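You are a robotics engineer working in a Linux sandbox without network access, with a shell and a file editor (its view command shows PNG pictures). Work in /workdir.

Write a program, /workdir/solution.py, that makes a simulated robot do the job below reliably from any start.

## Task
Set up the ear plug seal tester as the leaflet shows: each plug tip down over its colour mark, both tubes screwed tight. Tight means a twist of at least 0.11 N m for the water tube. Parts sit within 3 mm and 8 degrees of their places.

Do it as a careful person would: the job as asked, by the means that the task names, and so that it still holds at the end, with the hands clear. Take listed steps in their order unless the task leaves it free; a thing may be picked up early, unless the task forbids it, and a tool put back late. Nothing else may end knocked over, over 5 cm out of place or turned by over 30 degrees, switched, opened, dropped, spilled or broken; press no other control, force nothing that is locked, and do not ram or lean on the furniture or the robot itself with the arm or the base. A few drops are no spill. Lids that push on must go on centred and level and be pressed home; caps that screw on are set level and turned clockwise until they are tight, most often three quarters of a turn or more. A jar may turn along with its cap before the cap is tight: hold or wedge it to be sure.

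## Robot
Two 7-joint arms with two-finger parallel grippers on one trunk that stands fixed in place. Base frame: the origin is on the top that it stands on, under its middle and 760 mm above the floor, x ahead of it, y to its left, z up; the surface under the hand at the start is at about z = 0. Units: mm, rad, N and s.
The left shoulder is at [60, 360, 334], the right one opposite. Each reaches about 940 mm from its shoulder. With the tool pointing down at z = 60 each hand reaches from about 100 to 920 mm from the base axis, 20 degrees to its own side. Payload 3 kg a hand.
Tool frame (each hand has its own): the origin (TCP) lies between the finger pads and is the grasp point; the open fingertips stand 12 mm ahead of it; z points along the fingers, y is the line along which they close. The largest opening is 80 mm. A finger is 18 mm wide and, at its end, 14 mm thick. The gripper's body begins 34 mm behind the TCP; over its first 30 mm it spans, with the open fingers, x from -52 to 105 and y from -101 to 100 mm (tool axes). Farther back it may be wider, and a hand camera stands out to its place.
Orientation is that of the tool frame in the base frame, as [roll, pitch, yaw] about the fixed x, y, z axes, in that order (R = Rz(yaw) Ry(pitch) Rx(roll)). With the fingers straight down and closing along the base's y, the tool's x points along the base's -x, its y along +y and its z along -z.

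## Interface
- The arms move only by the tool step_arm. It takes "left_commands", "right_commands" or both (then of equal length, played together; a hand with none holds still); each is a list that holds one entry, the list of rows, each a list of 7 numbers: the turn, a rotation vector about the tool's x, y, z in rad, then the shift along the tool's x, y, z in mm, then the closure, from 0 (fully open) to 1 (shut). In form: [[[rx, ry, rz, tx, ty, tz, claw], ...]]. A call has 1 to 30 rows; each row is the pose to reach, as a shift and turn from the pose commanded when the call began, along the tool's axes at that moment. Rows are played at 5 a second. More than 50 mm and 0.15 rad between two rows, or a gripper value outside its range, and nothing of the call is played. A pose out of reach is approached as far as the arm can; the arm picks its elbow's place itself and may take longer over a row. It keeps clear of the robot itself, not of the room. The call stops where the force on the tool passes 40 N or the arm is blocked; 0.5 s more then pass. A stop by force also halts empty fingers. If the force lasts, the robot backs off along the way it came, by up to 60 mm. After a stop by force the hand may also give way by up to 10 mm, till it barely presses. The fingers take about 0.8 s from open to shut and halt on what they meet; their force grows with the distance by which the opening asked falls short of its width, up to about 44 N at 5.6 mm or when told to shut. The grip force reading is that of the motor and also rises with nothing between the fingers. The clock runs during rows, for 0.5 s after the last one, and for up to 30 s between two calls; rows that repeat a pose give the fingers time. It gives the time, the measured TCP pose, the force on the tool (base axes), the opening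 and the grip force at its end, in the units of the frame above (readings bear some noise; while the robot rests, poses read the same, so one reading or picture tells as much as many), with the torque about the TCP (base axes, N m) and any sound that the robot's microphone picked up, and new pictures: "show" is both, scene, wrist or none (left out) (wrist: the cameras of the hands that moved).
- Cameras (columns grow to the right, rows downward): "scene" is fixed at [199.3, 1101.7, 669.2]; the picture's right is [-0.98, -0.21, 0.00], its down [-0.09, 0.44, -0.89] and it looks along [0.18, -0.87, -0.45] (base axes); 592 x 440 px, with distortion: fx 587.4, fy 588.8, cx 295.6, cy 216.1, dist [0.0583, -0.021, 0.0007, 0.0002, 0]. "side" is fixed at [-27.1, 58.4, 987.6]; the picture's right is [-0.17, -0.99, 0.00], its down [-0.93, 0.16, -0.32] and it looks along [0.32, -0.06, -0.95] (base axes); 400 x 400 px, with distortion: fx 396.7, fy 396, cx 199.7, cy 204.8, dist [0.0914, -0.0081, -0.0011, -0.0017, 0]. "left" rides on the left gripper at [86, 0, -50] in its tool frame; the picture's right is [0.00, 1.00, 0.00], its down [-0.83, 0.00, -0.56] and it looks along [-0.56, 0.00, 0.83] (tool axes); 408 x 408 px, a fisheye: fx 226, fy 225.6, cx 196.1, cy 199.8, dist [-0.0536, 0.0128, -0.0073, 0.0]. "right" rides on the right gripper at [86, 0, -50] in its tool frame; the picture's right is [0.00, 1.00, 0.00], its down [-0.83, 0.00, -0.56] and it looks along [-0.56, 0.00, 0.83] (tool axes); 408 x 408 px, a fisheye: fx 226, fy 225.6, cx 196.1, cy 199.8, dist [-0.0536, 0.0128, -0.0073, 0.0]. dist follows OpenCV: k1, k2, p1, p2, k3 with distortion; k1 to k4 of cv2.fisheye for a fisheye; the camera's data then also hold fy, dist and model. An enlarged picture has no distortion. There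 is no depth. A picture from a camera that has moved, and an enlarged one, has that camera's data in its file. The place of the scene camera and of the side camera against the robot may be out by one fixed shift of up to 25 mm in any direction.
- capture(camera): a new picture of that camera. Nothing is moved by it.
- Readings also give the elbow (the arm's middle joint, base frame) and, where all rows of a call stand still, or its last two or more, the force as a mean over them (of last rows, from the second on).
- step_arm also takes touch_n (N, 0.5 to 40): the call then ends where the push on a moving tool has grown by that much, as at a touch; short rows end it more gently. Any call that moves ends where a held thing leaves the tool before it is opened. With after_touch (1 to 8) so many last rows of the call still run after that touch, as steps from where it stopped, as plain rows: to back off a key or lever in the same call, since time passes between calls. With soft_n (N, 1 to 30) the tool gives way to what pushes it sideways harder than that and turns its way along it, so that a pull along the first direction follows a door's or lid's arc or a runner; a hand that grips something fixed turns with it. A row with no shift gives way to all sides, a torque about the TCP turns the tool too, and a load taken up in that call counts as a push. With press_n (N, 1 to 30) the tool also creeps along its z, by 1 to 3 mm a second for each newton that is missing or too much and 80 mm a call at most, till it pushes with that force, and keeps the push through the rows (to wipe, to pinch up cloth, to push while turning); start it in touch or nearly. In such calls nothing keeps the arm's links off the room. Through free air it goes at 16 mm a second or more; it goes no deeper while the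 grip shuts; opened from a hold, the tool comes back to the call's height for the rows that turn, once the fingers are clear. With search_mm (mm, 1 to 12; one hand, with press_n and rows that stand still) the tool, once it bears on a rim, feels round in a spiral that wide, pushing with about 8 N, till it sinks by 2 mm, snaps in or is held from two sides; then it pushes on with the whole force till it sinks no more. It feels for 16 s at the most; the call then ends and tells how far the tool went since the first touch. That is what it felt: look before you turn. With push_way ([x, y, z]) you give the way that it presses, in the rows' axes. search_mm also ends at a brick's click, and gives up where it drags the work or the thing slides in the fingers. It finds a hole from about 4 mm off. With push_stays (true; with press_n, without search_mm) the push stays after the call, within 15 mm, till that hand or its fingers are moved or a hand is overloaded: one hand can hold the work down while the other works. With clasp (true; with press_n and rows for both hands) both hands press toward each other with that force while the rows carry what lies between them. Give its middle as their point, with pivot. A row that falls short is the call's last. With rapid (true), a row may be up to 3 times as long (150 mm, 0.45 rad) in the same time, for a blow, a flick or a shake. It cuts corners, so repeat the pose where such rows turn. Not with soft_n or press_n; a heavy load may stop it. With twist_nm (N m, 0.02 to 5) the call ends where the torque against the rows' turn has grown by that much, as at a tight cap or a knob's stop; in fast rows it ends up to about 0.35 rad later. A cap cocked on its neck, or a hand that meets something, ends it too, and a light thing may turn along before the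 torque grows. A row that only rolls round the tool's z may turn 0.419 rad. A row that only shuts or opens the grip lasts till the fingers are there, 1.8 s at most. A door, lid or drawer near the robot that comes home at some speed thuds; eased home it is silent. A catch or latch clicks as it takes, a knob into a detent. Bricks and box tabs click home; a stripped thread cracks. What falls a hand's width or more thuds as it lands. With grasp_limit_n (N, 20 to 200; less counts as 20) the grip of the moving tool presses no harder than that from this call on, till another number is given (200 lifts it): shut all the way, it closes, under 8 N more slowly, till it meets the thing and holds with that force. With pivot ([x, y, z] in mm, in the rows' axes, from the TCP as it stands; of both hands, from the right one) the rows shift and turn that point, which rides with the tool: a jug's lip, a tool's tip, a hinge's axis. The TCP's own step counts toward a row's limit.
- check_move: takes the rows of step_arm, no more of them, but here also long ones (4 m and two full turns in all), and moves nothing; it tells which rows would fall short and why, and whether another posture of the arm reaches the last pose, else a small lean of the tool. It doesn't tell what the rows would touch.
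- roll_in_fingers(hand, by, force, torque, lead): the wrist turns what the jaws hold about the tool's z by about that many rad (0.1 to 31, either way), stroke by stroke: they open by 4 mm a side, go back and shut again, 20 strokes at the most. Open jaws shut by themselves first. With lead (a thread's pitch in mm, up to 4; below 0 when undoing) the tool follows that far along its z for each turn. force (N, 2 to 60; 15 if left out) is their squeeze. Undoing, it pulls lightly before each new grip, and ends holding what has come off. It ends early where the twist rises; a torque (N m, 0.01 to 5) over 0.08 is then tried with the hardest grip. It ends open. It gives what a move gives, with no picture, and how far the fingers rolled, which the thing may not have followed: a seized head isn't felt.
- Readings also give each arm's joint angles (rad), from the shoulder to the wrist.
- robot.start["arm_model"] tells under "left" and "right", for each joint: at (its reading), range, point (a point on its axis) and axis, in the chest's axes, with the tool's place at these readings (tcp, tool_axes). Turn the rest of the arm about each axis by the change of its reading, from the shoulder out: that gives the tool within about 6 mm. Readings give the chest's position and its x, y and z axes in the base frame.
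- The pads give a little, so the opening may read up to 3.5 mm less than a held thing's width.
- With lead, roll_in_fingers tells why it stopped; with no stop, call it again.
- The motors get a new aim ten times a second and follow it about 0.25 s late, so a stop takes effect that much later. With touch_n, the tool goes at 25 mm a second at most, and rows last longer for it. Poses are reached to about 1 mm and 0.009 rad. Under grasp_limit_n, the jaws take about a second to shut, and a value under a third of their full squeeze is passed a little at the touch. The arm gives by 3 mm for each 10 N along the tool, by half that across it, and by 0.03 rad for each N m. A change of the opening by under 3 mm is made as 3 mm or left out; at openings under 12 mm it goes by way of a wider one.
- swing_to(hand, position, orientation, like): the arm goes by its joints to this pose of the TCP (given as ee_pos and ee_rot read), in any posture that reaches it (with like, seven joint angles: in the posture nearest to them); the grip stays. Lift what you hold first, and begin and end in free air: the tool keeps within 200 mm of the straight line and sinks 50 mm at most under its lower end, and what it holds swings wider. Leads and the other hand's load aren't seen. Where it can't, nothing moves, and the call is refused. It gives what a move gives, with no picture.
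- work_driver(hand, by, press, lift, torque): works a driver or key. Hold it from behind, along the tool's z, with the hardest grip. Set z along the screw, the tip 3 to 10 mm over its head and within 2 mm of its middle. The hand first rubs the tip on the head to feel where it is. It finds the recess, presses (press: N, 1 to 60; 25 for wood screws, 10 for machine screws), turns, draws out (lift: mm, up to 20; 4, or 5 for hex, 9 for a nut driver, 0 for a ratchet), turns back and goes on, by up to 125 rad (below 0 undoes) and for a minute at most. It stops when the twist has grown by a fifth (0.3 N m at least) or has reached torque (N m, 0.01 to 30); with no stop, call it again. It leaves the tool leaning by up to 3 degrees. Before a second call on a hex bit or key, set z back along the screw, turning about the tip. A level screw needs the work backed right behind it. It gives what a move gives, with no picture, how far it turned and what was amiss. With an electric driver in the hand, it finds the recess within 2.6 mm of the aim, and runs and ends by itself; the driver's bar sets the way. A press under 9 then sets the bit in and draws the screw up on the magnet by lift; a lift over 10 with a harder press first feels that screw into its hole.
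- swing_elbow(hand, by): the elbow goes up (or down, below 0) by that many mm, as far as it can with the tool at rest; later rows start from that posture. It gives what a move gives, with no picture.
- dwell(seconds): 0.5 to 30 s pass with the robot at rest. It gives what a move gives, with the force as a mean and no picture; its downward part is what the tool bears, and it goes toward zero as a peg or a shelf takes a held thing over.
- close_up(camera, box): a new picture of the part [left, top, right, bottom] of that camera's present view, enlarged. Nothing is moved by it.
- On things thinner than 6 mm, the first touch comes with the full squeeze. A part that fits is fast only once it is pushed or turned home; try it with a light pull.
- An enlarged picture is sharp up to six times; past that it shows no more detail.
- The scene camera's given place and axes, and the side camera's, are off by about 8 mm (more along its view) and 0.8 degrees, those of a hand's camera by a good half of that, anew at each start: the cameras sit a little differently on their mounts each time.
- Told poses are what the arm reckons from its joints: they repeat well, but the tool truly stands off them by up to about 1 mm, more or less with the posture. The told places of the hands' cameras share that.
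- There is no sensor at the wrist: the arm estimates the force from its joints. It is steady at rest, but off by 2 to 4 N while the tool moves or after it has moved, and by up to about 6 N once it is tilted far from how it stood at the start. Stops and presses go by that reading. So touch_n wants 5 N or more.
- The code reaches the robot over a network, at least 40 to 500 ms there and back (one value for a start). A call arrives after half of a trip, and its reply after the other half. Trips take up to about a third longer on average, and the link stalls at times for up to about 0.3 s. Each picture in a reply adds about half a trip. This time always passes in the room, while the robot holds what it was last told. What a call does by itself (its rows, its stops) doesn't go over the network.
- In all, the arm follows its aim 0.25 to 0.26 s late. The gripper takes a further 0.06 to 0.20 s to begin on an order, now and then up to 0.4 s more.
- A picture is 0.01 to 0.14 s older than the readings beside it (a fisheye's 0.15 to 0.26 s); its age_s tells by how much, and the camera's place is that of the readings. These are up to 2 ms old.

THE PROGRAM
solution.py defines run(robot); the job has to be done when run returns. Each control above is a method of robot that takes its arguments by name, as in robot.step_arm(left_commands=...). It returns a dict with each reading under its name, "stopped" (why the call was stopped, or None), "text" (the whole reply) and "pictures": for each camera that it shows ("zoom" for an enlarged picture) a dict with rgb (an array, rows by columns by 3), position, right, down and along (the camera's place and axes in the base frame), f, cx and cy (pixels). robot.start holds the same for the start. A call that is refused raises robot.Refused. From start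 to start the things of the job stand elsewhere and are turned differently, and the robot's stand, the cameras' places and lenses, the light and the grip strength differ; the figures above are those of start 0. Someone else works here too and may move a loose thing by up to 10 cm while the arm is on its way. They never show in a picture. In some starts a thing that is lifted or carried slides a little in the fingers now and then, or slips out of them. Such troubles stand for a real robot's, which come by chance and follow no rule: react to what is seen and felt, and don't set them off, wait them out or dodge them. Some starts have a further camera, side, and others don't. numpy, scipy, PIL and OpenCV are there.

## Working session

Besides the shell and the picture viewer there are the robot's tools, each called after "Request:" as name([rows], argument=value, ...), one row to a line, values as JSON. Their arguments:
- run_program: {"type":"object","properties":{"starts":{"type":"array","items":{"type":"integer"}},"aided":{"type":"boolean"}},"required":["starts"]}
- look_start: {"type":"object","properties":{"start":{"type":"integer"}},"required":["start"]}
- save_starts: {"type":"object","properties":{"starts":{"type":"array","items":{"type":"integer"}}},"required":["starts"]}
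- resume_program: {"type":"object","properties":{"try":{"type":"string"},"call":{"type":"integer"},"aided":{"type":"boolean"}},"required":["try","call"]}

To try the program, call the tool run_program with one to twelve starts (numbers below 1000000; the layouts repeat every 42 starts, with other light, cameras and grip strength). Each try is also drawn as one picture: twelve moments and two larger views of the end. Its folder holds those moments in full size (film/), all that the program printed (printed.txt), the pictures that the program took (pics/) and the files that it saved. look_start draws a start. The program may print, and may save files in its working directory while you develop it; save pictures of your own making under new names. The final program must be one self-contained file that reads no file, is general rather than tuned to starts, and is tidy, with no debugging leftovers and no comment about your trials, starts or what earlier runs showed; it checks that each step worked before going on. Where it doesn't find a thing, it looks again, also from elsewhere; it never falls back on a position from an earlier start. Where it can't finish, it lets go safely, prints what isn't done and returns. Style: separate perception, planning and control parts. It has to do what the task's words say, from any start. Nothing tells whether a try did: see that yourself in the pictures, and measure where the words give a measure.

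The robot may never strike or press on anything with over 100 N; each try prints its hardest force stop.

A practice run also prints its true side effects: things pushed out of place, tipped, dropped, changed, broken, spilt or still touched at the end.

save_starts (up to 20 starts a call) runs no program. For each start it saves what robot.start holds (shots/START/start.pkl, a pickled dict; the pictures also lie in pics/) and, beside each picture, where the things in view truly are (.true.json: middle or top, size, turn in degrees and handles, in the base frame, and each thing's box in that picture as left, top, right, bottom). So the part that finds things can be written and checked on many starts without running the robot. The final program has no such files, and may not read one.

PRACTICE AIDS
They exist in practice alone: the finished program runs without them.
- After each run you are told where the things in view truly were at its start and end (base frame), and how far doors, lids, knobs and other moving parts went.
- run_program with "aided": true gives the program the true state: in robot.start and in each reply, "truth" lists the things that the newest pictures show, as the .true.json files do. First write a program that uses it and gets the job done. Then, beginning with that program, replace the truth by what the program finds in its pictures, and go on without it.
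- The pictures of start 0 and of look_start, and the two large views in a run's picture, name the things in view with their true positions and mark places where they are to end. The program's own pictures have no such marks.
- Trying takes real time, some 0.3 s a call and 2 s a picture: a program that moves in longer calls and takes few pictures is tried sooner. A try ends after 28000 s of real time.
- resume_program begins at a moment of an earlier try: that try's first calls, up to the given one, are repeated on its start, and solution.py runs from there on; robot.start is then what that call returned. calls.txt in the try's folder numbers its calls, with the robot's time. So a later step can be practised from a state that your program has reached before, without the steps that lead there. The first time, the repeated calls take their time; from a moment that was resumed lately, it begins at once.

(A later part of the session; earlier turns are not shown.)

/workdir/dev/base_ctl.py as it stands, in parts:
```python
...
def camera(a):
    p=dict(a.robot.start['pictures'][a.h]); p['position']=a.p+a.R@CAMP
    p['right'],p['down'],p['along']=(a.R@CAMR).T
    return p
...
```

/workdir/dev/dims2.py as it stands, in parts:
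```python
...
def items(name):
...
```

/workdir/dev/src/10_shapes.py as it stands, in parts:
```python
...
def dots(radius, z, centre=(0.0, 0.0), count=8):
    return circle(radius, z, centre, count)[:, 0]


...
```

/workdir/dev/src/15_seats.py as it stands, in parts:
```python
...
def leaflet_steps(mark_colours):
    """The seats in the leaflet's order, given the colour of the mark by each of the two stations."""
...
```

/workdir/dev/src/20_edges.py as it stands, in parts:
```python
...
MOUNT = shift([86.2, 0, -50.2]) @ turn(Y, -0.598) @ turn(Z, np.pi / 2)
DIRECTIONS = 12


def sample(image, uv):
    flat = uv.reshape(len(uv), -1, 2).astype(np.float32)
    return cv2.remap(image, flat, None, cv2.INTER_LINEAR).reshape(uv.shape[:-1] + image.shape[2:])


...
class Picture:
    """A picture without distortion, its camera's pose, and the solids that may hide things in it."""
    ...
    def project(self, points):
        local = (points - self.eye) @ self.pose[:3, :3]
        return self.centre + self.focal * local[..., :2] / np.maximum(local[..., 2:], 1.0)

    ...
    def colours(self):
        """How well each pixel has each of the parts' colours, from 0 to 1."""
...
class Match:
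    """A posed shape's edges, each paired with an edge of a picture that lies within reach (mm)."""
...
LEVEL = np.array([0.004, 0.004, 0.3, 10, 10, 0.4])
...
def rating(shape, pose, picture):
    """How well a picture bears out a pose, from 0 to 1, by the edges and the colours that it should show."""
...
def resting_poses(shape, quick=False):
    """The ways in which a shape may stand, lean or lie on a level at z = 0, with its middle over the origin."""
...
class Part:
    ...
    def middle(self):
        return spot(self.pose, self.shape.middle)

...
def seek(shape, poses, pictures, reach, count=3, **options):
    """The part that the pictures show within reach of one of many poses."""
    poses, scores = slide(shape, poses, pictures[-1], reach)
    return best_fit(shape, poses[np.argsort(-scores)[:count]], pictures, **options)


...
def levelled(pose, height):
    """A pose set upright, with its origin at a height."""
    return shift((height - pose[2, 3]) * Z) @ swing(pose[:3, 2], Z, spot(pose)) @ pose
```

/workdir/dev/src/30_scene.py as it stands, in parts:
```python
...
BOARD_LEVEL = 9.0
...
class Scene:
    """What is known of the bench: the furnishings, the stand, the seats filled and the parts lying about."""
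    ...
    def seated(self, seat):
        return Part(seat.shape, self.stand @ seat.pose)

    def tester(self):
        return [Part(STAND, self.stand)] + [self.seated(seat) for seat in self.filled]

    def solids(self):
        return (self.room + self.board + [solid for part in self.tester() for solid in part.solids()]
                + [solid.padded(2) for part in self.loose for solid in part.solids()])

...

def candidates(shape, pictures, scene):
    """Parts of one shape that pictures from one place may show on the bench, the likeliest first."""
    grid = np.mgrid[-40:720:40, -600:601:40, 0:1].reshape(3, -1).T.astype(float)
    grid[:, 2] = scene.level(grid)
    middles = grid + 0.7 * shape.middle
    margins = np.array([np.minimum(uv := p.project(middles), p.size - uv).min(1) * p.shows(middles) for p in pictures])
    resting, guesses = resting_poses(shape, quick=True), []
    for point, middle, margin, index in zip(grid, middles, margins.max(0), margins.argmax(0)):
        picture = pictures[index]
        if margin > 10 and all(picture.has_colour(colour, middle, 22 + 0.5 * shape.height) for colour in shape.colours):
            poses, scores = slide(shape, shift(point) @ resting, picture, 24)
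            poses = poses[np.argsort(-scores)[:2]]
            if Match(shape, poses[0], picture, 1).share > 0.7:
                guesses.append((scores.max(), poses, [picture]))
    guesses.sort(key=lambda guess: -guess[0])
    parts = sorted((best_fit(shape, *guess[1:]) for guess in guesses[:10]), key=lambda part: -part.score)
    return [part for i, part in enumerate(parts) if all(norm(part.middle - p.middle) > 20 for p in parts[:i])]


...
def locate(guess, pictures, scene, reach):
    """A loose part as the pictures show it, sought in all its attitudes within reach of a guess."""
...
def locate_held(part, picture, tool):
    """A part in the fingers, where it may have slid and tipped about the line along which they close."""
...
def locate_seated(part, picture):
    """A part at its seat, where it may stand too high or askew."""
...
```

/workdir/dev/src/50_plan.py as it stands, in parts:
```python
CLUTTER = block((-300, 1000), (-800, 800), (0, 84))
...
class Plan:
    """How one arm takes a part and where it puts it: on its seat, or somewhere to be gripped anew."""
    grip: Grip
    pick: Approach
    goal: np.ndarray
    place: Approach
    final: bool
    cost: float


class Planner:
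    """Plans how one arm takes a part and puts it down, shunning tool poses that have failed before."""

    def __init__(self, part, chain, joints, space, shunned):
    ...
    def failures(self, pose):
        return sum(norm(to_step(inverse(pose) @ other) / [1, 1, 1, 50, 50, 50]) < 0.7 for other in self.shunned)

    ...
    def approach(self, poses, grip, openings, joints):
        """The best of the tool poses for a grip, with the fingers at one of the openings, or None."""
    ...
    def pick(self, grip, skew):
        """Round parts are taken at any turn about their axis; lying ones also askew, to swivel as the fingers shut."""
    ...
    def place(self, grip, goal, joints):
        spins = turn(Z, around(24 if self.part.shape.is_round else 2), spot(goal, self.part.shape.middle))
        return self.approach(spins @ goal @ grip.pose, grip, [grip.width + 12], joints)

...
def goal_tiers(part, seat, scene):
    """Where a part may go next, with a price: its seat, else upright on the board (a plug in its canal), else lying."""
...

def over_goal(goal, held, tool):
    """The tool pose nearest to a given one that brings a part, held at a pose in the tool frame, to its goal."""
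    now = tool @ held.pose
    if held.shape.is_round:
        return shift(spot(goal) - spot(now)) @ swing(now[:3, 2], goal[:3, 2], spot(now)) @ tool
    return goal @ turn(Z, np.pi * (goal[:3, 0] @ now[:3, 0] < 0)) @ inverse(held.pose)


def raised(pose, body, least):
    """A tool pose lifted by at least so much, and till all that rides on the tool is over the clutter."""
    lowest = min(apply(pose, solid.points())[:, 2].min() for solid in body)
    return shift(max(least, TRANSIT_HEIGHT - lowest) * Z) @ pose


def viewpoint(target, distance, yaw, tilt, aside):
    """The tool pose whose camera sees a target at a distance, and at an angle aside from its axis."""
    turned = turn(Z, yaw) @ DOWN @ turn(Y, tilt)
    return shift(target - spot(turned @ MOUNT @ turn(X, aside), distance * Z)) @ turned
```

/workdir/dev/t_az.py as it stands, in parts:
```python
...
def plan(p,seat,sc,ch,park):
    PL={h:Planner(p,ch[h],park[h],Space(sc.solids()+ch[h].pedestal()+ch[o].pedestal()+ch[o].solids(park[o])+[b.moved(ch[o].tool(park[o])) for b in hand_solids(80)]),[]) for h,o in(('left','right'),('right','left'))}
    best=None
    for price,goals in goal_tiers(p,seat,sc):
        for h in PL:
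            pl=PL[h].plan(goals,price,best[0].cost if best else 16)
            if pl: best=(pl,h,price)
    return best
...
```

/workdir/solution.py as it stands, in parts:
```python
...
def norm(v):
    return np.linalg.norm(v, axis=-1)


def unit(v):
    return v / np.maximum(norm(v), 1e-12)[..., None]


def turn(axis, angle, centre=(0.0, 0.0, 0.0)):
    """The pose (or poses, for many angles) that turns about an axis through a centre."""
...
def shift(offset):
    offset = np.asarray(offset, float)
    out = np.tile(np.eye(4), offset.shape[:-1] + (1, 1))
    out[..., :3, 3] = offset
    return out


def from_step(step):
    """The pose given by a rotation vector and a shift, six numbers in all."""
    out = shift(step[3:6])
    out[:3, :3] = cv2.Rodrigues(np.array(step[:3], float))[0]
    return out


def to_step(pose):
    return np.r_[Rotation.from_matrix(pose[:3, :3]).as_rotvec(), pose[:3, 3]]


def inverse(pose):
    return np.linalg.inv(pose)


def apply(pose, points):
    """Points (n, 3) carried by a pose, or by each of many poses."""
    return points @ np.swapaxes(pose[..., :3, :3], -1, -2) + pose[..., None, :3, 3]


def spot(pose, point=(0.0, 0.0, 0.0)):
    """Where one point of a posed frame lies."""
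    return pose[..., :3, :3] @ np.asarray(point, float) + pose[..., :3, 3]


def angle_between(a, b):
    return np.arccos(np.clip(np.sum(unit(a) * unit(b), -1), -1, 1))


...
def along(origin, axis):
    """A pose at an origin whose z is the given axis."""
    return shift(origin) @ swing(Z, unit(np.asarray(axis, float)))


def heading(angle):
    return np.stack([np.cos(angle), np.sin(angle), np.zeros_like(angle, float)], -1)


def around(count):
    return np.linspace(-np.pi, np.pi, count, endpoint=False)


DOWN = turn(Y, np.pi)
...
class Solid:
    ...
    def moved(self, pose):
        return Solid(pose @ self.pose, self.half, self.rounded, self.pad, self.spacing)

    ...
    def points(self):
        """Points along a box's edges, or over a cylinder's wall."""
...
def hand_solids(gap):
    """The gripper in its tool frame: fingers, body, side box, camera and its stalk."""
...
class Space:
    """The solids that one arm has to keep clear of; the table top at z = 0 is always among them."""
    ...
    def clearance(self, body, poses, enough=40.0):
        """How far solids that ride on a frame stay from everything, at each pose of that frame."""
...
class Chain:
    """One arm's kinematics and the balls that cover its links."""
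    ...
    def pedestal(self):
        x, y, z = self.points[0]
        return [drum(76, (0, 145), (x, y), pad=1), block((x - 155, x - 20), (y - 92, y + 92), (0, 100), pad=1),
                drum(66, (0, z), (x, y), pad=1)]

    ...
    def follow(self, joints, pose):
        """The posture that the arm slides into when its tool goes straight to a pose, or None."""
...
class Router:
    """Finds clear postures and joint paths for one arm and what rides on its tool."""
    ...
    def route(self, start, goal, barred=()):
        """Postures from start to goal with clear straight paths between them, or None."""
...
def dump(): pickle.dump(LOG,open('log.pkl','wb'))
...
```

```bash
cd /workdir/dev && sed -i 's/else 16)/else 25)/' t_az.py && (export OMP_NUM_THREADS=1; cp -r src /tmp/src_snap; nohup python t_plan.py > ../tmp/plan.txt 2>&1 &) ; sleep 3
cat > src/60_arm.py <<'E'


# ======================================================================================
# Control
# ======================================================================================

class Setback(Exception):
    """A step has not worked out."""


class Link:
    """The connection to the robot, and its latest readings."""

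    def __init__(self, robot):
        self.robot, self.readings = robot, dict(robot.start)

    def call(self, control, **arguments):
        try:
            reply = getattr(self.robot, control)(**arguments)
        except self.robot.Refused as refusal:
            raise Setback(f"{control} was refused: {refusal}") from refusal
        self.readings.update(reply)
        return reply


class Arm:
    """One arm with its gripper and camera. What it holds is kept as a part posed in the tool frame."""

    def __init__(self, link, side):
        start = link.robot.start
        self.link, self.side, self.sign = link, side, 1 if side == "left" else -1
        self.chain = Chain(start["arm_model"][side], shift(start["chest position"]))
        self.lens, self.mount = start["pictures"][side], MOUNT
        self.closure, self.held, self.held_gap = 0.0, None, 0.0
        postures = self.chain.postures(shift([300, 390 * self.sign, 580]) @ DOWN)
        self.rest = postures[self.chain.strain(postures).argmin()]

    def reading(self, name):
        return np.array(self.link.readings[f"{self.side}_{name}"], float)

    @property
    def pose(self):
        return from_step([*Rotation.from_euler("xyz", self.reading("ee_rot")).as_rotvec(), *self.reading("ee_pos")])

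    @property
    def joints(self):
        return self.reading("joint angles")

    @property
    def gap(self):
        return float(self.reading("finger_gap"))

    def body(self):
        return hand_solids(self.gap) + (self.held.solids() if self.held else [])

    def load(self):
        """The held part, posed in the base frame."""
        return Part(self.held.shape, self.pose @ self.held.pose)

    def command(self, control, **arguments):
        """Whether a call ran to its end without being stopped."""
        stopped = self.link.call(control, **arguments)["stopped"]
        if self.held and self.gap < 0.5 * self.held_gap:
            name, self.held = self.held.shape.name, None
            raise Setback(f"the {name} slipped out of the fingers")
        return not stopped

    def play(self, steps, **options):
        rows = [[*map(float, step), self.closure] for step in steps]
        return self.command("step_arm", **{f"{self.side}_commands": [rows]}, **options)

    def move(self, pose, pace=20.0, **options):
        """Goes straight to a pose, so many mm a row; returns whether it got there without a stop."""
        step = to_step(inverse(self.pose) @ pose)
        count = int(np.clip(np.ceil(max(norm(step[:3]) / 0.1, norm(step[3:]) / pace)), 1, 28))
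        return self.play(np.outer(np.r_[1:count + 1, count, count] / count, step), **options)

    def rise(self, height, **options):
        return self.move(shift(height * Z) @ self.pose, **options)

    def swing(self, joints, pose=None):
        pose = self.chain.tool(joints) if pose is None else pose
        return self.command("swing_to", hand=self.side, position=spot(pose).tolist(), like=joints.tolist(),
                            orientation=Rotation.from_matrix(pose[:3, :3]).as_euler("xyz").tolist())

    def open(self, gap):
        self.closure, self.held = float(np.clip(1 - gap / 80, 0, 1)), None
        self.play(np.zeros((2, 6)))

    def shut(self, width, force):
        """Closes the fingers; returns whether they have met a thing of the given width."""
        self.closure = 1.0
        self.play(np.zeros((2, 6)), grasp_limit_n=force)
        return abs(self.gap + 1.2 - width) < 2.6

    def hold(self, part):
        self.held, self.held_gap = Part(part.shape, inverse(self.pose) @ part.pose), self.gap

    def press(self, force, rows=8, **options):
        """Pushes straight down with a force, then takes the load off again; returns the pose under load."""
        self.play(np.zeros((rows, 6)), press_n=force, push_way=(-self.pose[2, :3]).tolist(), **options)
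        loaded = self.pose
        self.rise(0.3 * np.clip(self.reading("wrist_force")[2] - 1, 0, force))
        return loaded

    def look(self, points, blinds=()):
        """An enlarged picture that takes in the given points."""
        tool, lens = self.pose, self.lens
        x, y, z = apply(inverse(tool @ self.mount), points).T
        angle = np.arctan2(np.hypot(x, y), z)
        radius = angle * np.polyval([*lens["dist"][::-1], 1], np.minimum(angle, 1.3) ** 2)
        uv = unit(np.c_[x, y]) * radius[:, None] * [lens["f"], lens["fy"]] + [lens["cx"], lens["cy"]]
        size = np.array(lens["rgb"].shape[1::-1])
        uv = np.clip(uv, 0, size)
        half = np.maximum(np.ptp(uv, axis=0) / 2, size / 12)
        centre = np.clip((uv.min(0) + uv.max(0)) / 2, half, size - half)
        box = np.r_[centre - half, centre + half].round().astype(int).tolist()
        zoom = self.link.call("close_up", camera=self.side, box=box)["pictures"]["zoom"]
        own = [solid.moved(tool) for solid in hand_solids(self.gap)[:5]]
        return Picture(zoom["rgb"], tool @ self.mount, zoom["f"], (zoom["cx"], zoom["cy"]), own + list(blinds))

    def look_round(self, point, radius, blinds=()):
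        return self.look(point + radius * heading(around(4)), blinds)

    def look_at(self, part, margin, blinds=()):
        surface = part.surface()
        return self.look(surface + margin * unit(surface - part.middle) + margin / 2 * np.sign(surface - part.middle), blinds)
E
cat > src/70_job.py <<'E'


class Crew:
    """Moves the two arms about the scene, one at a time, while the other rests out of the way."""

    def __init__(self, robot):
        link = Link(robot)
        self.arms = [Arm(link, "left"), Arm(link, "right")]
        self.scene = Scene(shift([*BENCH_MIDDLE, BOARD_LEVEL]))

    def other(self, arm):
        return self.arms[arm is self.arms[0]]

    def space(self, arm, other_joints, extra=()):
        other = self.other(arm)
        hand = [solid.moved(other.chain.tool(other_joints)) for solid in other.body()]
        return Space(self.scene.solids() + arm.chain.pedestal() + other.chain.pedestal()
                     + other.chain.solids(other_joints) + hand + list(extra))

    def router(self, arm):
        return Router(arm.chain, self.space(arm, self.other(arm).joints, [CLUTTER]), arm.body())

    def clear(self, arm):
        """Lifts the hand, and what it holds, straight up out of the clutter."""
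        top = raised(arm.pose, arm.body(), 0)
        if top[2, 3] > arm.pose[2, 3] + 4:
            arm.move(top)

    def swing(self, arm, goal, pose=None):
        """Swings to a posture along a clear route, and finds another route where the robot refuses a leg."""
        self.clear(arm)
        barred = []
        while len(barred) < 4 and (route := self.router(arm).route(arm.joints, goal, barred)) is not None:
            for index, leg in enumerate(zip(route, route[1:]), 2):
                try:
                    if not arm.swing(leg[1], pose if index == len(route) else None):
                        raise Setback("the arm was stopped on its way")
                except Refusal:
                    barred.append(np.array(leg))
                    break
            else:
                return
        raise Setback("the arm found no clear way")

    def park(self, arm):
        if norm(spot(arm.pose) - spot(arm.chain.tool(arm.rest))) > 20:
            self.swing(arm, arm.rest)

    def travel(self, arm, pose, like):
        """Brings the tool to rest at a pose over the clutter, in a posture like the one given."""
        self.park(self.other(arm))
        goal = arm.chain.follow(like, pose)
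        if goal is None:
            raise Setback("the arm does not reach")
        self.swing(arm, goal, pose)
        arm.move(pose)

    def view(self, arm, target, distance, yaw, tilt, aside):
        """Points an arm's camera at a target, from as near the given side as it can; returns whether it could."""
        self.park(self.other(arm))
        router = self.router(arm)
        for change in (0, 0.25, -0.25, 0.5, -0.5):
            pose = viewpoint(target, distance, yaw + change, tilt, aside)
            posture, strain = router.posture(pose, arm.joints) or (None, np.inf)
            if strain < 4 and router.space.clearance(router.body, pose[None])[0] > 15:
                self.travel(arm, pose, posture)
                return True
        return False


BENCH_MIDDLE = (280.0, 20.0)
STATIONS = [(20, 215, 0.0), (150, 150, -1.5), (-20, 40, -2.8), (170, 330, 1.2), (-40, -200, -1.5)]


class Scout:
    """Takes the hand cameras to where they can see, and keeps the scene up to date."""

    def __init__(self, crew):
        self.crew, self.refuted = crew, []

    def stations(self, arms):
        """Visits places from which a camera looks straight down; yields the arm and the point under it."""
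        for (x, y, yaw), arm in itertools.product(STATIONS, arms):
            below = spot(self.crew.scene.bench, [x, y * arm.sign, -BOARD_LEVEL])
            if self.crew.view(arm, below, 380, yaw * arm.sign, 0.598, 0):
                yield arm, below

    def find_stand(self, arm):
        """A picture of the stand and its pose in it."""
        for _ in self.stations([arm]):
            for offset in (0 * X, 140 * Y, -140 * Y, 120 * X):
                point = spot(self.crew.scene.stand) + offset
                picture = arm.look_round(point + 30 * Z, 135)
                stand = seek(STAND, shift(point) @ resting_poses(STAND), [picture], 90)
                if stand.score > 0.45 and Match(STAND, stand.pose, picture, 1).share > 0.8:
                    return picture, stand.pose
        raise Setback("the stand is nowhere to be seen")

    def calibrate(self, arm):
        """Measures the camera's mount from several views of the stand; returns the colours of the stand's marks."""
        sightings = [self.find_stand(arm)]
        for yaw, tilt in ((0, 0.1), (-1.3, 0.5), (-2.6, 0.35)):
            stand = Part(STAND, levelled(sightings[0][1], BOARD_LEVEL))
            if self.crew.view(arm, stand.middle, 230, yaw * arm.sign, tilt, 0.12):
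                picture = arm.look_at(stand, 4)
                sightings.append((picture, seek(STAND, stand.pose[None], [picture], 15).pose))
        correction, pose = calibrate(sightings, BOARD_LEVEL)
        ratings = [rating(STAND, p.pose @ inverse(correction) @ inverse(p.pose) @ pose, p) for p, _ in sightings]
        if len(ratings) < 3 or min(ratings) < 0.4:
            raise Setback("the views of the stand do not agree")
        arm.mount, self.crew.scene = arm.mount @ correction, Scene(pose)
        return mark_colours(*sightings[1])

    def confirm(self, arm, guess, blinds):
        """The part that an enlarged picture bears out at a guess, or None."""
        picture = arm.look_at(guess, 10, blinds)
        part = locate(guess, [picture], self.crew.scene, 8)
        doubts = sum(p.shape is part.shape and norm(p.middle - part.middle) < 15 for p in self.refuted)
        enough = part.score > SURE + 0.08 * max(doubts - 1, 0) and Match(part.shape, part.pose, picture, 1).share > 0.7
        return part if enough else None

    def survey(self, shapes):
        """Looks the bench over, from more and more places, till it has found a part for each of the shapes."""
        scene, missing = self.crew.scene, list(shapes)
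        scene.loose = []
        for arm, below in self.stations(sorted(self.crew.arms, key=lambda arm: arm.pose[2, 3])):
            blinds = scene.room + [solid for part in scene.tester()[1:] + scene.loose for solid in part.solids()]
            tiles = [arm.look_round(below + [x, y, 0], 120, blinds) for x in (-165, 0, 165) for y in (-165, 0, 165)]
            for shape in (DECK, TUBE, CANAL, *PLUGS.values(), CUP):
                for guess in candidates(shape, tiles, scene)[:4] if shape in missing else []:
                    if shape in missing and guess.score > 0.2 and (part := self.confirm(arm, guess, blinds)):
                        missing.remove(shape)
                        scene.loose.append(part)
                        for hiding in [blinds] + [tile.blinds for tile in tiles]:
                            hiding += part.solids()
            if not missing:
                return

    def look_again(self, arm, part, earlier):
        """A loose part, measured anew from where the hand is, and the pictures taken of it so far."""
        scene = self.crew.scene
        blinds = [solid for other in scene.tester() + scene.loose for solid in other.blinds()]
        pictures = earlier + [arm.look_at(part, 10, blinds)]
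        found = locate(part, pictures, scene, 12)
        if found.score < LIKELY:
            self.refuted.append(part)
            raise Setback(f"the {part.shape.name} is no longer where it was")
        return found, pictures

    def look_in_hand(self, arm):
        part = arm.load()
        found = locate_held(part, arm.look_at(part, 7), arm.pose)
        if found.score < LIKELY:
            raise Setback(f"the {part.shape.name} sits in the fingers in an unknown way")
        arm.held = Part(part.shape, inverse(arm.pose) @ found.pose)

    def look_at_tester(self, arm, reach=8.0):
        """Measures where the tester is, by its deck once that is on; returns whether it was seen."""
        scene = self.crew.scene
        mark = [part for part in scene.tester() if not part.shape.is_round][-1]
        over = [part for part in scene.tester() if part.middle[2] > mark.middle[2]]
        blinds = [solid for part in over + ([arm.load()] if arm.held else []) for solid in part.blinds()]
        poses = turn(Z, np.arange(-reach, reach + 1, 4) / 90, mark.middle) @ mark.pose
        found = seek(mark.shape, poses, [arm.look_at(mark, reach / 2, blinds)], reach, doubt=LEVEL)
        if found.score > SURE:
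            scene.stand = levelled(found.pose @ inverse(mark.pose) @ scene.stand, BOARD_LEVEL)
        return found.score > SURE

    def find_tester(self, arm):
        """Looks for the tester from high up, after it has been moved."""
        if not any(self.look_at_tester(arm, 120) for _ in self.stations([arm])):
            raise Setback("the tester is nowhere to be seen")

    def look_at_seat(self, arm, seat):
        """The part that is seen at a seat."""
        scene = self.crew.scene
        blinds = [solid for part in scene.tester() for solid in part.blinds()]
        return locate_seated(scene.seated(seat), arm.look_at(scene.seated(seat), 9, blinds))


def is_home(part, goal):
    offset = part.middle - spot(goal, part.shape.middle)
    return part.score > LIKELY and norm(offset) < 2.6 and angle_between(part.axis, goal[:3, 2]) < 0.11


class Fitter:
    """Takes the parts one by one and fits them to the tester."""

    def __init__(self, robot):
        self.crew = Crew(robot)
        self.scout, self.shunned = Scout(self.crew), []
        self.seats = leaflet_steps(PLUGS)

    @property
    def scene(self):
        return self.crew.scene

    def open_seats(self):
        return [seat for seat in self.seats if seat not in self.scene.filled]

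    def plan(self, parts, seat, arms):
        """The arm, the part and the plan that bring a part nearer to a seat most easily."""
        best, others = None, self.scene.loose
        for part, arm in itertools.product(parts, arms):
            self.scene.loose = [other for other in others if other is not part]
            planner = Planner(part, arm.chain, arm.joints, self.crew.space(arm, self.crew.other(arm).rest), self.shunned)
            for price, goals in goal_tiers(part, seat, self.scene):
                if plan := planner.plan(goals, price, best[2].cost if best else 25):
                    best = arm, part, plan
        self.scene.loose = others
        if not best:
            raise Setback(f"no {seat.shape.name} is within reach")
        return best

    def feel_to(self, arm, pose):
        """Goes to a pose that should be in free air, ready to stop at a touch."""
        if not arm.move(pose, pace=5, touch_n=7):
            raise Setback("the hand touched something on its way")
        if norm(spot(arm.pose) - spot(pose)) > 3:
            raise Setback("the arm fell short")

    def close_in(self, arm, part, seat, plan):
        """Brings the open fingers round a part, measuring it and planning anew on the way."""
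        pictures = []
        for _ in range(4):
            self.shunned.append(plan.pick.pose)
            if arm.gap != plan.pick.opening:
                arm.open(plan.pick.opening)
            if not is_close(arm.pose, plan.pick.near, 12, 0.3):
                self.crew.travel(arm, raised(plan.pick.near, arm.body(), 45), plan.pick.joints)
                seen, pictures = self.scout.look_again(arm, part, [])
                self.feel_to(arm, shift(seen.middle - part.middle) @ plan.pick.near)
                part = seen
            self.shunned.pop()
            part, _ = self.scout.look_again(arm, part, pictures)
            plan = self.plan([part], seat, [arm])[2]
            if is_close(arm.pose, plan.pick.near, 12, 0.3):
                self.shunned.append(plan.pick.pose)
                arm.open(plan.pick.opening)
                arm.move(plan.pick.near)
                self.feel_to(arm, plan.pick.pose)
                return plan
        raise Setback(f"no steady view of the {part.shape.name} was had")

    def take(self, arm, shape, plan):
        if not arm.shut(plan.grip.width, 200 if shape in (DECK, TUBE) else 30):
            raise Setback(f"the fingers missed the {shape.name}")
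        arm.hold(Part(shape, plan.pick.pose @ inverse(plan.grip.pose)))
        self.shunned.pop()

    def carry(self, arm, plan, height):
        """Brings the held part to a height over its goal, and returns that goal as it is seen from there."""
        on_tester = height > 12
        offset = inverse(self.scene.stand) @ plan.goal
        arm.rise(12, pace=6)
        self.crew.clear(arm)
        top = raised(shift(height * Z) @ plan.place.pose, arm.body(), 25)
        self.crew.travel(arm, top @ shift(70 * Y * (arm.held.shape is DECK)), plan.place.joints)
        if plan.on_tester and not self.scout.look_at_tester(arm):
            raise Setback("the tester is not where it was")
        goal = self.scene.stand @ offset
        self.scout.look_in_hand(arm)
        hover = shift(height * Z) @ over_goal(goal, arm.held, arm.pose)
        arm.move(shift((top - hover)[2, 3] * Z) @ hover)
        self.feel_to(arm, hover)
        if plan.on_tester and arm.held.shape is not DECK and self.scout.look_at_tester(arm):
            goal = self.scene.stand @ offset
        return goal

    def lower(self, arm, goal, height):
        """Lines the held part up over its goal and lowers it till it touches; returns how far short it stays."""
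        self.scout.look_in_hand(arm)
        end = over_goal(goal, arm.held, arm.pose)
        arm.move(shift(height * Z) @ end)
        arm.move(shift(-2 * Z) @ end, pace=2, touch_n=6)
        return arm.pose[2, 3] - end[2, 3]

    def push_home(self, arm, seat, goal):
        """Lowers and presses the held part into its seat, feeling for the opening if it misses."""
        for search in ({}, {}, {"search_mm": 3}, {"search_mm": 5}):
            self.lower(arm, goal, seat.depth + 3)
            for _ in range(3):
                before = arm.pose
                loaded = arm.press(seat.force, **search)
                short = (loaded @ arm.held.pose - goal)[2, 3] - THREAD_LENGTH * (seat.shape is TUBE)
                if short < 2.3:
                    return
                if (before - loaded)[2, 3] < 1.5:
                    break
            arm.rise(seat.depth + 6 - short, pace=5)
        raise Setback(f"the {seat.shape.name} does not go into its place")

    def screw_tight(self, arm, goal):
        """Turns a water tube down its thread, stroke by stroke, till the twist tells that it is tight."""
        low, high = arm.chain.limits[6] + [0.15, -0.2]
        bottom, rolled = (goal @ inverse(arm.held.pose))[2, 3], 0.0
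        for _ in range(8):
            arm.open(44)
            centred = along([*spot(goal)[:2], arm.pose[2, 3]], Z) @ shift(-spot(arm.pose)) @ swing(arm.pose[:3, 2], -Z, spot(arm.pose)) @ arm.pose
            back = low - arm.joints[6]
            for _ in range(2):
                arm.play(np.outer(np.arange(1, 9) / 16, [0, 0, back, 0, 0, 0]))
            arm.move(centred @ turn(Z, back))
            if not arm.shut(34, 200):
                raise Setback("the water tube is not on its neck")
            start = arm.joints[6]
            twist = np.array([0, 0, 1, 0, 0, THREAD_PITCH / (2 * np.pi)])
            free = arm.play(np.outer(np.linspace(0, high - start, 21)[1:], twist), twist_nm=0.17)
            rolled += arm.joints[6] - start
            if not free and high - arm.joints[6] > 0.3:
                if not arm.play(np.outer(np.linspace(0, 0.3, 13)[1:], twist), twist_nm=0.17) and arm.pose[2, 3] < bottom + 2:
                    return
        raise Setback("the water tube does not get tight")

    def let_go(self, arm, approach):
        arm.open(approach.opening)
        arm.move(arm.pose @ shift(-approach.back * Z), pace=8)

    def transfer(self, seat):
        """Moves one part: onto its seat if it can be gripped for that, else to where it can."""
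        arm, part, plan = self.plan([p for p in self.scene.loose if p.shape is seat.shape], seat, self.crew.arms)
        self.scene.loose.remove(part)
        plan = self.close_in(arm, part, seat, plan)
        self.take(arm, seat.shape, plan)
        goal = self.carry(arm, plan, 10 + seat.depth * plan.on_tester)
        if not plan.final:
            self.lower(arm, goal, 5 + seat.depth * plan.on_tester)
            self.let_go(arm, plan.place)
            self.scene.loose.append(Part(seat.shape, goal))
            return
        self.push_home(arm, seat, goal)
        if seat.shape is TUBE:
            self.screw_tight(arm, goal)
        self.let_go(arm, plan.place)
        seen = self.scout.look_at_seat(arm, seat)
        if not is_home(seen, goal):
            raise Setback(f"the {seat.shape.name} does not sit right")
        self.scene.filled.append(seat)

    def work(self):
        for arm in self.crew.arms:
            arm.rise(max(0, 380 - arm.pose[2, 3]), pace=40)
        for arm in self.crew.arms:
            self.seats = leaflet_steps(self.scout.calibrate(arm))
        self.scout.survey([seat.shape for seat in self.seats])
        while seats := self.open_seats():
            self.transfer(seats[0])


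def run(robot):
    fitter = Fitter(robot)
    try:
        fitter.work()
    except Setback as setback:
        print(f"Stopped: {setback}.")
    for arm in fitter.crew.arms:
        fitter.crew.park(arm)
E
python - <<'E'
s=open('src/60_arm.py').read()
s=s.replace('''class Link:''','''class Refusal(Setback):
    """The robot has refused a call, and nothing has moved."""


class Link:''').replace('raise Setback(f"{control} was refused','raise Refusal(f"{control} was refused')
open('src/60_arm.py','w').write(s)
s=open('src/50_plan.py').read()
s=s.replace('''def over_goal''','''def is_close(a, b, distance, angle):
    step = to_step(inverse(a) @ b)
    return norm(step[3:]) < distance and norm(step[:3]) < angle


def over_goal''')
s=s.replace("sum(norm(to_step(inverse(pose) @ other) / [1, 1, 1, 50, 50, 50]) < 0.7 for other in self.shunned)","sum(is_close(pose, other, 25, 0.6) for other in self.shunned)")
s=s.replace('''    final: bool
    cost: float
''','''    final: bool
    cost: float

    @property
    def on_tester(self):
        return self.final or self.goal[2, 3] > SHOULDER
''')
open('src/50_plan.py','w').write(s)
s=open('src/30_scene.py').read()
s=s.replace('''def candidates''','''def mark_colours(picture, stand):
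    """The colour of the mark by each of the stand's two stations."""
    marks = apply(stand, np.array([dots(2, PLATE_TOP, centre) for centre in MARKS]))
    first, second = sample(picture.colours()["yellow"], picture.project(marks)).mean(1)
    return ("yellow", "black") if first >= second else ("black", "yellow")


def candidates''')
open('src/30_scene.py','w').write(s)
s=open('src/20_edges.py').read()
s=s.replace("DIRECTIONS = 12\n","DIRECTIONS = 12\nLIKELY, SURE = 0.25, 0.36\n")
open('src/20_edges.py','w').write(s)
E
cat > tail.py <<'E'


# ---------------- dev logging ----------------
import pickle, time, traceback
np.set_printoptions(precision=1, suppress=True, linewidth=200)
LOG, LINES, STATE = [], [], {'t': 0, 'truth': []}
TN = {'drip cup': 'drip cup', 'ear canal': 'model ear canal', 'yellow plug': 'test ear plug', 'black plug': 'test ear plug', 'deck': 'tester deck', 'water tube': 'water tube', 'stand': 'tester stand'}
def say(*a): LINES.append('%d %.0f ' % (STATE.get('n', 0), STATE['t']) + ' '.join(str(x) for x in a))
def desc(p):
    s = '%s %s t%.0f r%.2f' % (p.shape.name, p.middle, np.degrees(angle_between(p.axis, Z)), p.score)
    T = [t for t in STATE['truth'] if t['name'] == TN[p.shape.name]]
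    if T:
        t = min(T, key=lambda t: norm(p.middle - t['centre'])); s += ' | err %s t%d' % (p.middle - t['centre'], t['tilt'])
    return s + ' #%d' % (len(LOG) - 1)
def wrap(owner, name, after):
    f = owner[name] if isinstance(owner, dict) else getattr(owner, name)
    def g(*a, **k):
        t0 = time.process_time(); r = f(*a, **k); after(r, time.process_time() - t0, *a, **k); return r
    if isinstance(owner, dict): owner[name] = g
    else: setattr(owner, name, g)
def _call(r, dt, self, control, **k):
    STATE['n'] = STATE.get('n', 0) + 1; STATE['t'] = self.readings['t']
    if r.get('truth'): STATE['truth'] = r['truth']
    side = k.get('hand') or ('left' if 'left_commands' in k else 'right')
    opts = {n: v for n, v in k.items() if n in ('touch_n', 'press_n', 'search_mm', 'twist_nm', 'grasp_limit_n')}
    extra = [l[:110] for l in r['text'].split('\n') if not l.startswith(('t:', 'left_', 'right_', 'chest', 'head')) and 'joints allow' not in l] if control != 'close_up' else []
    if extra or set(opts) - {'touch_n'} or opts.get('touch_n') == 6:
        say('  ', control[:5], side[0], opts, *[r[side + '_' + n] for n in ('ee_pos', 'wrist_force', 'torque', 'finger_gap')], 'q7 %.2f' % r[side + '_joint angles'][6], extra)
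wrap(Link, 'call', _call)
def _look(r, dt, self, *a, **k):
    LOG.append(dict(rgb=cv2.imencode('.png', r.rgb)[1], pose=r.pose, f=r.focal, c=r.centre, blinds=[(b.pose, b.half, b.rounded) for b in r.blinds], tool=self.pose, truth=STATE['truth'], side=self.side, fits=[], call=STATE['n']))
    r.index = len(LOG) - 1
wrap(Arm, 'look', _look)
def noter(tag, arg):
    def f(r, dt, *a, **k):
        pics = a[arg] if isinstance(a[arg], list) else [a[arg]]
        LOG[pics[-1].index]['fits'].append((tag, r.shape.name, r.pose, r.score, a[0].pose, [p.index for p in pics], [p.pose for p in [Part(STAND, STATE['crew'].scene.bench)]])); say(tag, desc(r))
    return f
wrap(globals(), 'locate', noter('loc', 1)); wrap(globals(), 'locate_held', noter('held', 1)); wrap(globals(), 'locate_seated', noter('seat', 1))
def _seek(r, dt, shape, poses, pics, *a, **k): STATE['seek'] = r
wrap(globals(), 'seek', _seek)
def _tester(r, dt, self, *a, **k):
    p = STATE['seek']; LOG[-1]['fits'].append(('tester', p.shape.name, p.pose, p.score, None, [len(LOG) - 1], None)); say('tester', desc(p), 'yaw %.1f' % np.degrees(to_step(self.crew.scene.stand)[2]))
wrap(Scout, 'look_at_tester', _tester)
wrap(Crew, '__init__', lambda r, dt, self, robot: STATE.update(crew=self))
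wrap(Scout, 'calibrate', lambda r, dt, self, arm: say('cal', arm.side, r, spot(self.crew.scene.stand)))
wrap(Scout, 'survey', lambda r, dt, self, shapes: say('SURVEY %d/%d cpu %.0f' % (len(self.crew.scene.loose), len(shapes), dt)))
wrap(Fitter, 'plan', lambda r, dt, *a: say('PLAN', r[0].side, r[1].shape.name, 'final' if r[2].final else spot(r[2].goal), 'lean %.0f' % np.degrees(np.arctan2(-r[2].grip.pose[0, 2], -r[2].grip.pose[2, 2])), spot(r[2].grip.pose), 'open %.0f cost %.1f/%.1f cpu %.0f' % (r[2].pick.opening, r[2].pick.cost, r[2].cost, dt)))
_init = Setback.__init__
Setback.__init__ = lambda self, *a: (_init(self, *a), say('SETBACK', *a))[0]
_run = run
def run(robot):
    w = time.time()
    try: _run(robot)
    except Exception: say(traceback.format_exc()); print(traceback.format_exc()[-600:])
    finally:
        print('t %.0f wall %.0f pics %d' % (STATE['t'], time.time() - w, len(LOG)))
        open('log.txt', 'w').write('\n'.join(LINES) + '\n'); pickle.dump(LOG, open('log.pkl', 'wb'))
E
echo 'cat /workdir/dev/src/*.py /workdir/dev/tail.py > /workdir/solution.py; python -m py_compile /workdir/solution.py; python -m pyflakes /workdir/solution.py 2>/dev/null' > mkdev.sh; sh mkdev.sh; wc ../solution.py
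```

```text
 1692 10064 83348 ../solution.py
```

Request:
run_program(starts=[1,43], aided=true)

```text
start 1: the program ran to its end; ended at 169 s after 101 calls; force stops 0; side effects: none; picture: runs/013_start1/film.png
truly, at the start (base frame, mm): tester deck middle [381.0, 230.0, 27.0], turned -90.0 degrees; drip cup middle [302.0, 329.0, 29.0], turned -4.0 degrees; model ear canal middle [499.0, -135.0, 15.0], turned 57.0 degrees; test ear plug middle [200.0, -217.0, 15.0], turned 132.0 degrees; drip cup middle [240.0, 287.0, 29.0], turned 158.0 degrees; model ear canal middle [394.0, -249.0, 24.0], turned 60.0 degrees; test ear plug middle [377.0, -342.0, 24.0], turned -10.0 degrees; water tube middle [332.0, -146.0, 46.0], turned 6.0 degrees; water tube middle [308.0, -297.0, 46.0], turned 110.0 degrees; tester leaflet middle [560.0, 135.0, 133.0], turned -90.0 degrees; usb plug middle [540.0, -426.0, 47.0], turned -154.0 degrees; right key middle [552.0, -481.0, 58.0], slid to -0.0 (shut 0.0, open 1.0); laptop power plug middle [463.0, -468.0, 78.0], turned -154.0 degrees; esc key middle [540.0, -499.0, 64.0], slid to -0.0 (shut 0.0, open 1.0); enter key middle [521.0, -502.0, 71.0], slid to -0.0 (shut 0.0, open 1.0); down key middle [560.0, -498.0, 58.0], slid to -0.0 (shut 0.0, open 1.0)
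truly, at the end (base frame, mm): tester deck middle [381.0, 230.0, 27.0], turned -90.0 degrees; drip cup middle [297.0, 34.0, 38.0], turned 71.0 degrees; model ear canal middle [499.0, -135.0, 15.0], turned 57.0 degrees; test ear plug middle [200.0, -217.0, 15.0], turned 132.0 degrees; drip cup middle [240.0, 287.0, 29.0], turned 158.0 degrees; model ear canal middle [394.0, -249.0, 24.0], turned 60.0 degrees; test ear plug middle [377.0, -342.0, 24.0], turned -10.0 degrees; water tube middle [332.0, -146.0, 46.0], turned 6.0 degrees; water tube middle [308.0, -297.0, 46.0], turned 110.0 degrees; camera swivel arm middle [306.0, -585.0, 383.0], turned to -0.0 degrees (shut -90.0, open 90.0); camera head middle [303.0, -596.0, 386.0], turned to -0.0 degrees (shut -45.0, open 45.0); pocket camera middle [300.0, -601.0, 334.0], turned -112.0 degrees; mobile phone middle [253.0, -655.0, 324.0], turned -112.0 degrees; table tripod middle [301.0, -578.0, 182.0], turned -90.0 degrees
truly, parts that move: right key slides from 0 (shut) to 1 (open) mm: -0 at the start, -0 to -0 on the way, -0 at the end; esc key slides from 0 (shut) to 1 (open) mm: -0 at the start, -0 to -0 on the way, -0 at the end; enter key slides from 0 (shut) to 1 (open) mm: -0 at the start, -0 to -0 on the way, -0 at the end; down key slides from 0 (shut) to 1 (open) mm: -0 at the start, -0 to -0 on the way, -0 at the end; slash key slides from 0 (shut) to 1 (open) mm: -0 at the start, -0 to -0 on the way, -0 at the end; camera swivel arm turns from -90 (shut) to 90 (open) degrees: -0 at the start, -0 to -0 on the way, -0 at the end; camera head turns from -45 (shut) to 45 (open) degrees: -0 at the start, -0 to -0 on the way, -0 at the end; right mouse button slides from 0 (shut) to 1 (open) mm: -0 at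 the start, -0 to -0 on the way, -0 at the end
Stopped: the arm found no clear way.
t 169 wall 380 pics 48

start 43: the program ran to its end; ended at 79 s after 72 calls; force stops 0; side effects: none; picture: runs/013_start43/film.png
truly, at the start (base frame, mm): tester deck middle [381.0, 230.0, 27.0], turned -90.0 degrees; drip cup middle [302.0, 329.0, 29.0], turned -4.0 degrees; model ear canal middle [499.0, -135.0, 15.0], turned 57.0 degrees; test ear plug middle [200.0, -217.0, 15.0], turned 132.0 degrees; drip cup middle [240.0, 287.0, 29.0], turned 158.0 degrees; model ear canal middle [394.0, -249.0, 24.0], turned 60.0 degrees; test ear plug middle [377.0, -342.0, 24.0], turned -10.0 degrees; water tube middle [332.0, -146.0, 46.0], turned 6.0 degrees; water tube middle [308.0, -297.0, 46.0], turned 110.0 degrees; tester leaflet middle [560.0, 135.0, 133.0], turned -90.0 degrees; laptop power plug middle [463.0, -468.0, 78.0], turned -154.0 degrees; camera cable middle [414.0, -531.0, 132.0]; slash key middle [502.0, -505.0, 78.0], slid to -0.0 (shut 0.0, open 1.0); usb plug middle [540.0, -426.0, 47.0], turned -154.0 degrees; laptop power button middle [470.0, -524.0, 91.0], slid to -0.0 (shut 0.0, open 1.0); enter key middle [521.0, -502.0, 71.0], slid to -0.0 (shut 0.0, open 1.0)
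truly, at the end (base frame, mm): tester deck middle [381.0, 230.0, 27.0], turned -90.0 degrees; drip cup middle [302.0, 329.0, 29.0], turned -4.0 degrees; model ear canal middle [499.0, -135.0, 15.0], turned 57.0 degrees; test ear plug middle [200.0, -217.0, 15.0], turned 132.0 degrees; drip cup middle [240.0, 287.0, 29.0], turned 158.0 degrees; model ear canal middle [394.0, -249.0, 24.0], turned 60.0 degrees; test ear plug middle [377.0, -342.0, 24.0], turned -10.0 degrees; water tube middle [332.0, -146.0, 46.0], turned 6.0 degrees; water tube middle [308.0, -297.0, 46.0], turned 110.0 degrees; camera swivel arm middle [306.0, -585.0, 383.0], turned to -0.0 degrees (shut -90.0, open 90.0); camera head middle [303.0, -596.0, 386.0], turned to -0.0 degrees (shut -45.0, open 45.0); pocket camera middle [300.0, -601.0, 334.0], turned -112.0 degrees; mobile phone middle [253.0, -655.0, 324.0], turned -112.0 degrees; table tripod middle [301.0, -578.0, 182.0], turned -90.0 degrees
truly, parts that move: slash key slides from 0 (shut) to 1 (open) mm: -0 at the start, -0 to -0 on the way, -0 at the end; laptop power button slides from 0 (shut) to 1 (open) mm: -0 at the start, -0 to -0 on the way, -0 at the end; enter key slides from 0 (shut) to 1 (open) mm: -0 at the start, -0 to -0 on the way, -0 at the end; camera swivel arm turns from -90 (shut) to 90 (open) degrees: -0 at the start, -0 to -0 on the way, -0 at the end; camera head turns from -45 (shut) to 45 (open) degrees: -0 at the start, -0 to -0 on the way, -0 at the end; ear plug case lid turns from 0 (shut) to 170 (open) degrees: 26 at the start, 26 to 26 on the way, 26 at the end; right mouse button slides from 0 (shut) to 1 (open) mm: -0 at the start, -0 to -0 on the way, -0 at the end; mouse wheel turns from 0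 (shut) to 360 (open) degrees: -0 at the start, -0 to -0 on the way, -0 at the end
Stopped: the arm found no clear way.
t 79 wall 191 pics 37
```

```bash
cd /workdir && cut -c1-210 runs/013_start1/log.txt; tail -3 runs/013_start43/log.txt; cat tmp/plan.txt; wc -l dev/src/*
```

```text
15 19 cal left ('yellow', 'black') [297.3   0.6   9. ]
28 35 cal right ('yellow', 'black') [297.  -0.   9.]
40 39 loc water tube [ 308.4 -294.5   45.9] t0 r0.37 | err [ 0.4  2.5 -0.1] t0 #17
41 39 loc water tube [ 332.1 -146.    45.9] t0 r0.58 | err [ 0.1 -0.  -0.1] t0 #18
42 39 loc ear canal [ 499.1 -134.7   15. ] t0 r0.74 | err [ 0.1  0.3 -0. ] t0 #19
43 39 loc ear canal [ 393.9 -249.1   24. ] t0 r0.73 | err [-0.1 -0.1 -0. ] t0 #20
44 39 loc yellow plug [ 199.9 -217.1   15. ] t0 r0.62 | err [-0.1 -0.1  0. ] t0 #21
45 39 loc black plug [ 377.1 -341.9   24. ] t0 r0.62 | err [0.1 0.1 0. ] t0 #22
46 39 loc drip cup [299.2 -48.8  43.3] t34 r0.34 | err [  59.2 -335.8   14.3] t0 #23
47 39 loc drip cup [298.8  10.5  46. ] t38 r0.29 | err [  58.8 -276.5   17. ] t0 #24
48 39 loc drip cup [ 500.3 -139.6   22.8] t23 r0.15 | err [ 260.3 -426.6   -6.2] t0 #25
61 57 loc deck [380.8 231.   26.7] t1 r0.69 | err [-0.2  1.  -0.3] t0 #35
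62 57 loc drip cup [239.9 287.8  28.9] t0 r0.49 | err [-0.1  0.8 -0.1] t0 #36
63 57 loc drip cup [384.3 298.5  26.5] t76 r0.36 | err [ 82.3 -30.5  -2.5] t0 #37
64 57 loc drip cup [301.7 329.9  28.9] t0 r0.43 | err [-0.3  0.9 -0.1] t0 #38
64 57 SURVEY 9/9 cpu 17
64 57 PLAN right drip cup final lean -0 [ 0.  0. 34.] open 54 cost 0.4/0.9 cpu 24
69 96 loc drip cup [301.8 329.4  28.8] t0 r0.59 | err [-0.2  0.4 -0.2] t0 #39
71 100 loc drip cup [301.7 330.2  27.8] t1 r0.50 | err [-0.3  1.2 -1.2] t0 #40
71 100 PLAN right drip cup final lean -0 [ 0.  0. 34.] open 54 cost 0.2/0.6 cpu 0
75 106 loc drip cup [301.7 328.9  28.8] t0 r0.59 | err [-0.3 -0.1 -0.2] t0 #41
77 109 loc drip cup [301.4 329.1  28.7] t0 r0.49 | err [-0.6  0.1 -0.3] t0 #42
77 109 PLAN right drip cup final lean -0 [ 0.  0. 34.] open 54 cost 0.0/0.3 cpu 0
81 115    step_ r {'grasp_limit_n': 30} [301.6, 329.0, 43.2] [-1.2, 0.3, 1.2] [-0.04, -0.19, 0.07] 35.5 q7 -1.81 []
86 123 tester stand [297.   -0.2  47.1] t0 r0.62 | err [ 3.  -0.2  0.1] t0 #43 yaw -0.0
87 123 held drip cup [296.7  33.8 117.9] t2 r0.54 | err [-0.3 -1.2 -0.1] t1 #44
90 128 tester stand [296.9  -0.1  47. ] t0 r0.57 | err [ 2.9 -0.1  0. ] t0 #45 yaw 0.0
91 128 held drip cup [297.5  33.8  51.5] t1 r0.42 | err [-0.5 -1.2 -0.5] t2 #46
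93 131    step_ r {'touch_n': 6} [297.3, 35.1, 52.5] [0.1, 0.2, -0.2] [-0.07, 0.03, 0.06] 35.5 q7 -3.21 ['stopped in row 6 (right hand): the force on the tool changed by as much as was asked; the commanded pose
94 134    step_ r {'press_n': 6} [297.4, 35.2, 52.4] [-1.0, -1.7, 5.2] [-0.06, 0.06, 0.07] 35.5 q7 -3.21 []
98 138 seat drip cup [296.8  33.4  37.2] t1 r0.60 | err [-0.2 -0.6 -0.8] t0 #47
98 138 PLAN right drip cup final lean -0 [ 0.  0. 34.] open 54 cost 0.3/0.5 cpu 23
100 163 SETBACK the arm found no clear way
66 74 SETBACK swing_to was refused: it found no way there; nothing moved
67 75 SETBACK swing_to was refused: it found no way there; nothing moved
67 75 SETBACK the arm found no clear way
0 water tube [ 517. -143.   18.] tilt 92 left 5 g3.4 p1.1 q0.2 5s
2 ear canal [131. -89.  12.] tilt 84 left 5 g3.4 p0.5 q0.3 8s
2 water tube [  77. -245.   18.] tilt 92 left 5 g3.7 p0.5 q0.2 6s
3 ear canal [ 176. -294.   12.] tilt 84 left 5 g3.1 p0.8 q0.5 8s
6 ear canal [ 472. -129.   12.] tilt 84 NONE 16s
7 water tube [ 530. -102.   18.] tilt 92 NONE 10s
8 ear canal [ 473. -116.   12.] tilt 84 NONE 17s
9 yellow plug [ 216. -233.   16.] tilt 79 left 2 g3.2 p2.6 q1.0 6s
10 ear canal [180. -31.  12.] tilt 84 left 5 g3.0 p0.6 q0.2 11s
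11 water tube [ 374. -380.   18.] tilt 92 left 5 g3.1 p1.3 q0.2 6s
14 yellow plug [ 184. -290.    7.] tilt 79 left 5 g3.4 p1.2 q0.8 5s
15 deck [347. 369.  23.] tilt 7 right 0 g3.0 p0.6 q1.0 2s
20 deck [372. 278.  23.] tilt 11 right 0 g3.0 p0.6 q1.0 1s
24 drip cup [158. 262.  18.] tilt 90 right 5 g3.6 p1.2 q0.2 17s
25 drip cup [193. 191.  26.] tilt 26 right 2 g0.9 p0.5 q0.2 32s
25 water tube [ 318. -424.   18.] tilt 92 left 5 g3.4 p0.6 q0.3 11s
26 drip cup [156. 208.  29.] tilt 0 right 2 g0.9 p0.4 q0.2 29s
26 yellow plug [ 410. -232.   11.] tilt 80 right 2 g2.2 p1.0 q1.0 7s
26 water tube [ 277. -379.   18.] tilt 92 left 5 g3.0 p0.4 q0.2 4s
28 drip cup [282. 390.  18.] tilt 90 right 5 g3.4 p0.6 q0.3 12s
29 ear canal [ 466. -124.   12.] tilt 84 NONE 17s
29 ear canal [ 183. -128.   12.] tilt 84 left 5 g3.0 p0.5 q0.1 16s
30 water tube [ 515. -186.   19.] tilt 92 right 5 g2.3 p1.4 q0.1 6s
31 ear canal [183.  -7.  12.] tilt 84 left 5 g3.0 p0.6 q0.2 11s
33 drip cup [163. 194.  18.] tilt 90 right 5 g3.0 p0.5 q0.2 11s
33 yellow plug [ 270. -365.   10.] tilt 85 left 5 g3.4 p0.8 q0.9 6s
33 water tube [ 137. -212.   18.] tilt 92 left 5 g3.2 p0.6 q0.2 5s
35 water tube [ 136. -235.   19.] tilt 92 left 5 g3.4 p0.4 q0.3 5s
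37 drip cup [330. 393.  18.] tilt 90 right 5 g3.6 p1.0 q0.3 16s
37 drip cup [218. 389.  18.] tilt 90 right 5 g4.0 p2.5 q0.2 16s
40 drip cup [160. 248.  18.] tilt 90 right 5 g4.1 p2.4 q0.1 13s
{('drip cup', np.False_): 4.3, ('deck', np.False_): 1.0, ('ear canal', np.False_): 1.0, ('yellow plug', np.False_): 1.3, ('water tube', np.True_): 6.2, ('water tube', np.False_): 0.7, ('ear canal', np.True_): 13.0, ('yellow plug', np.True_): 4.7, ('drip cup', np.True_): 13.5}
   98 dev/src/00_head.py
   68 dev/src/05_solid.py
  133 dev/src/10_shapes.py
   21 dev/src/15_seats.py
  292 dev/src/20_edges.py
  122 dev/src/30_scene.py
  220 dev/src/40_kin.py
  192 dev/src/50_plan.py
  131 dev/src/60_arm.py
  357 dev/src/70_job.py
 1634 total
```

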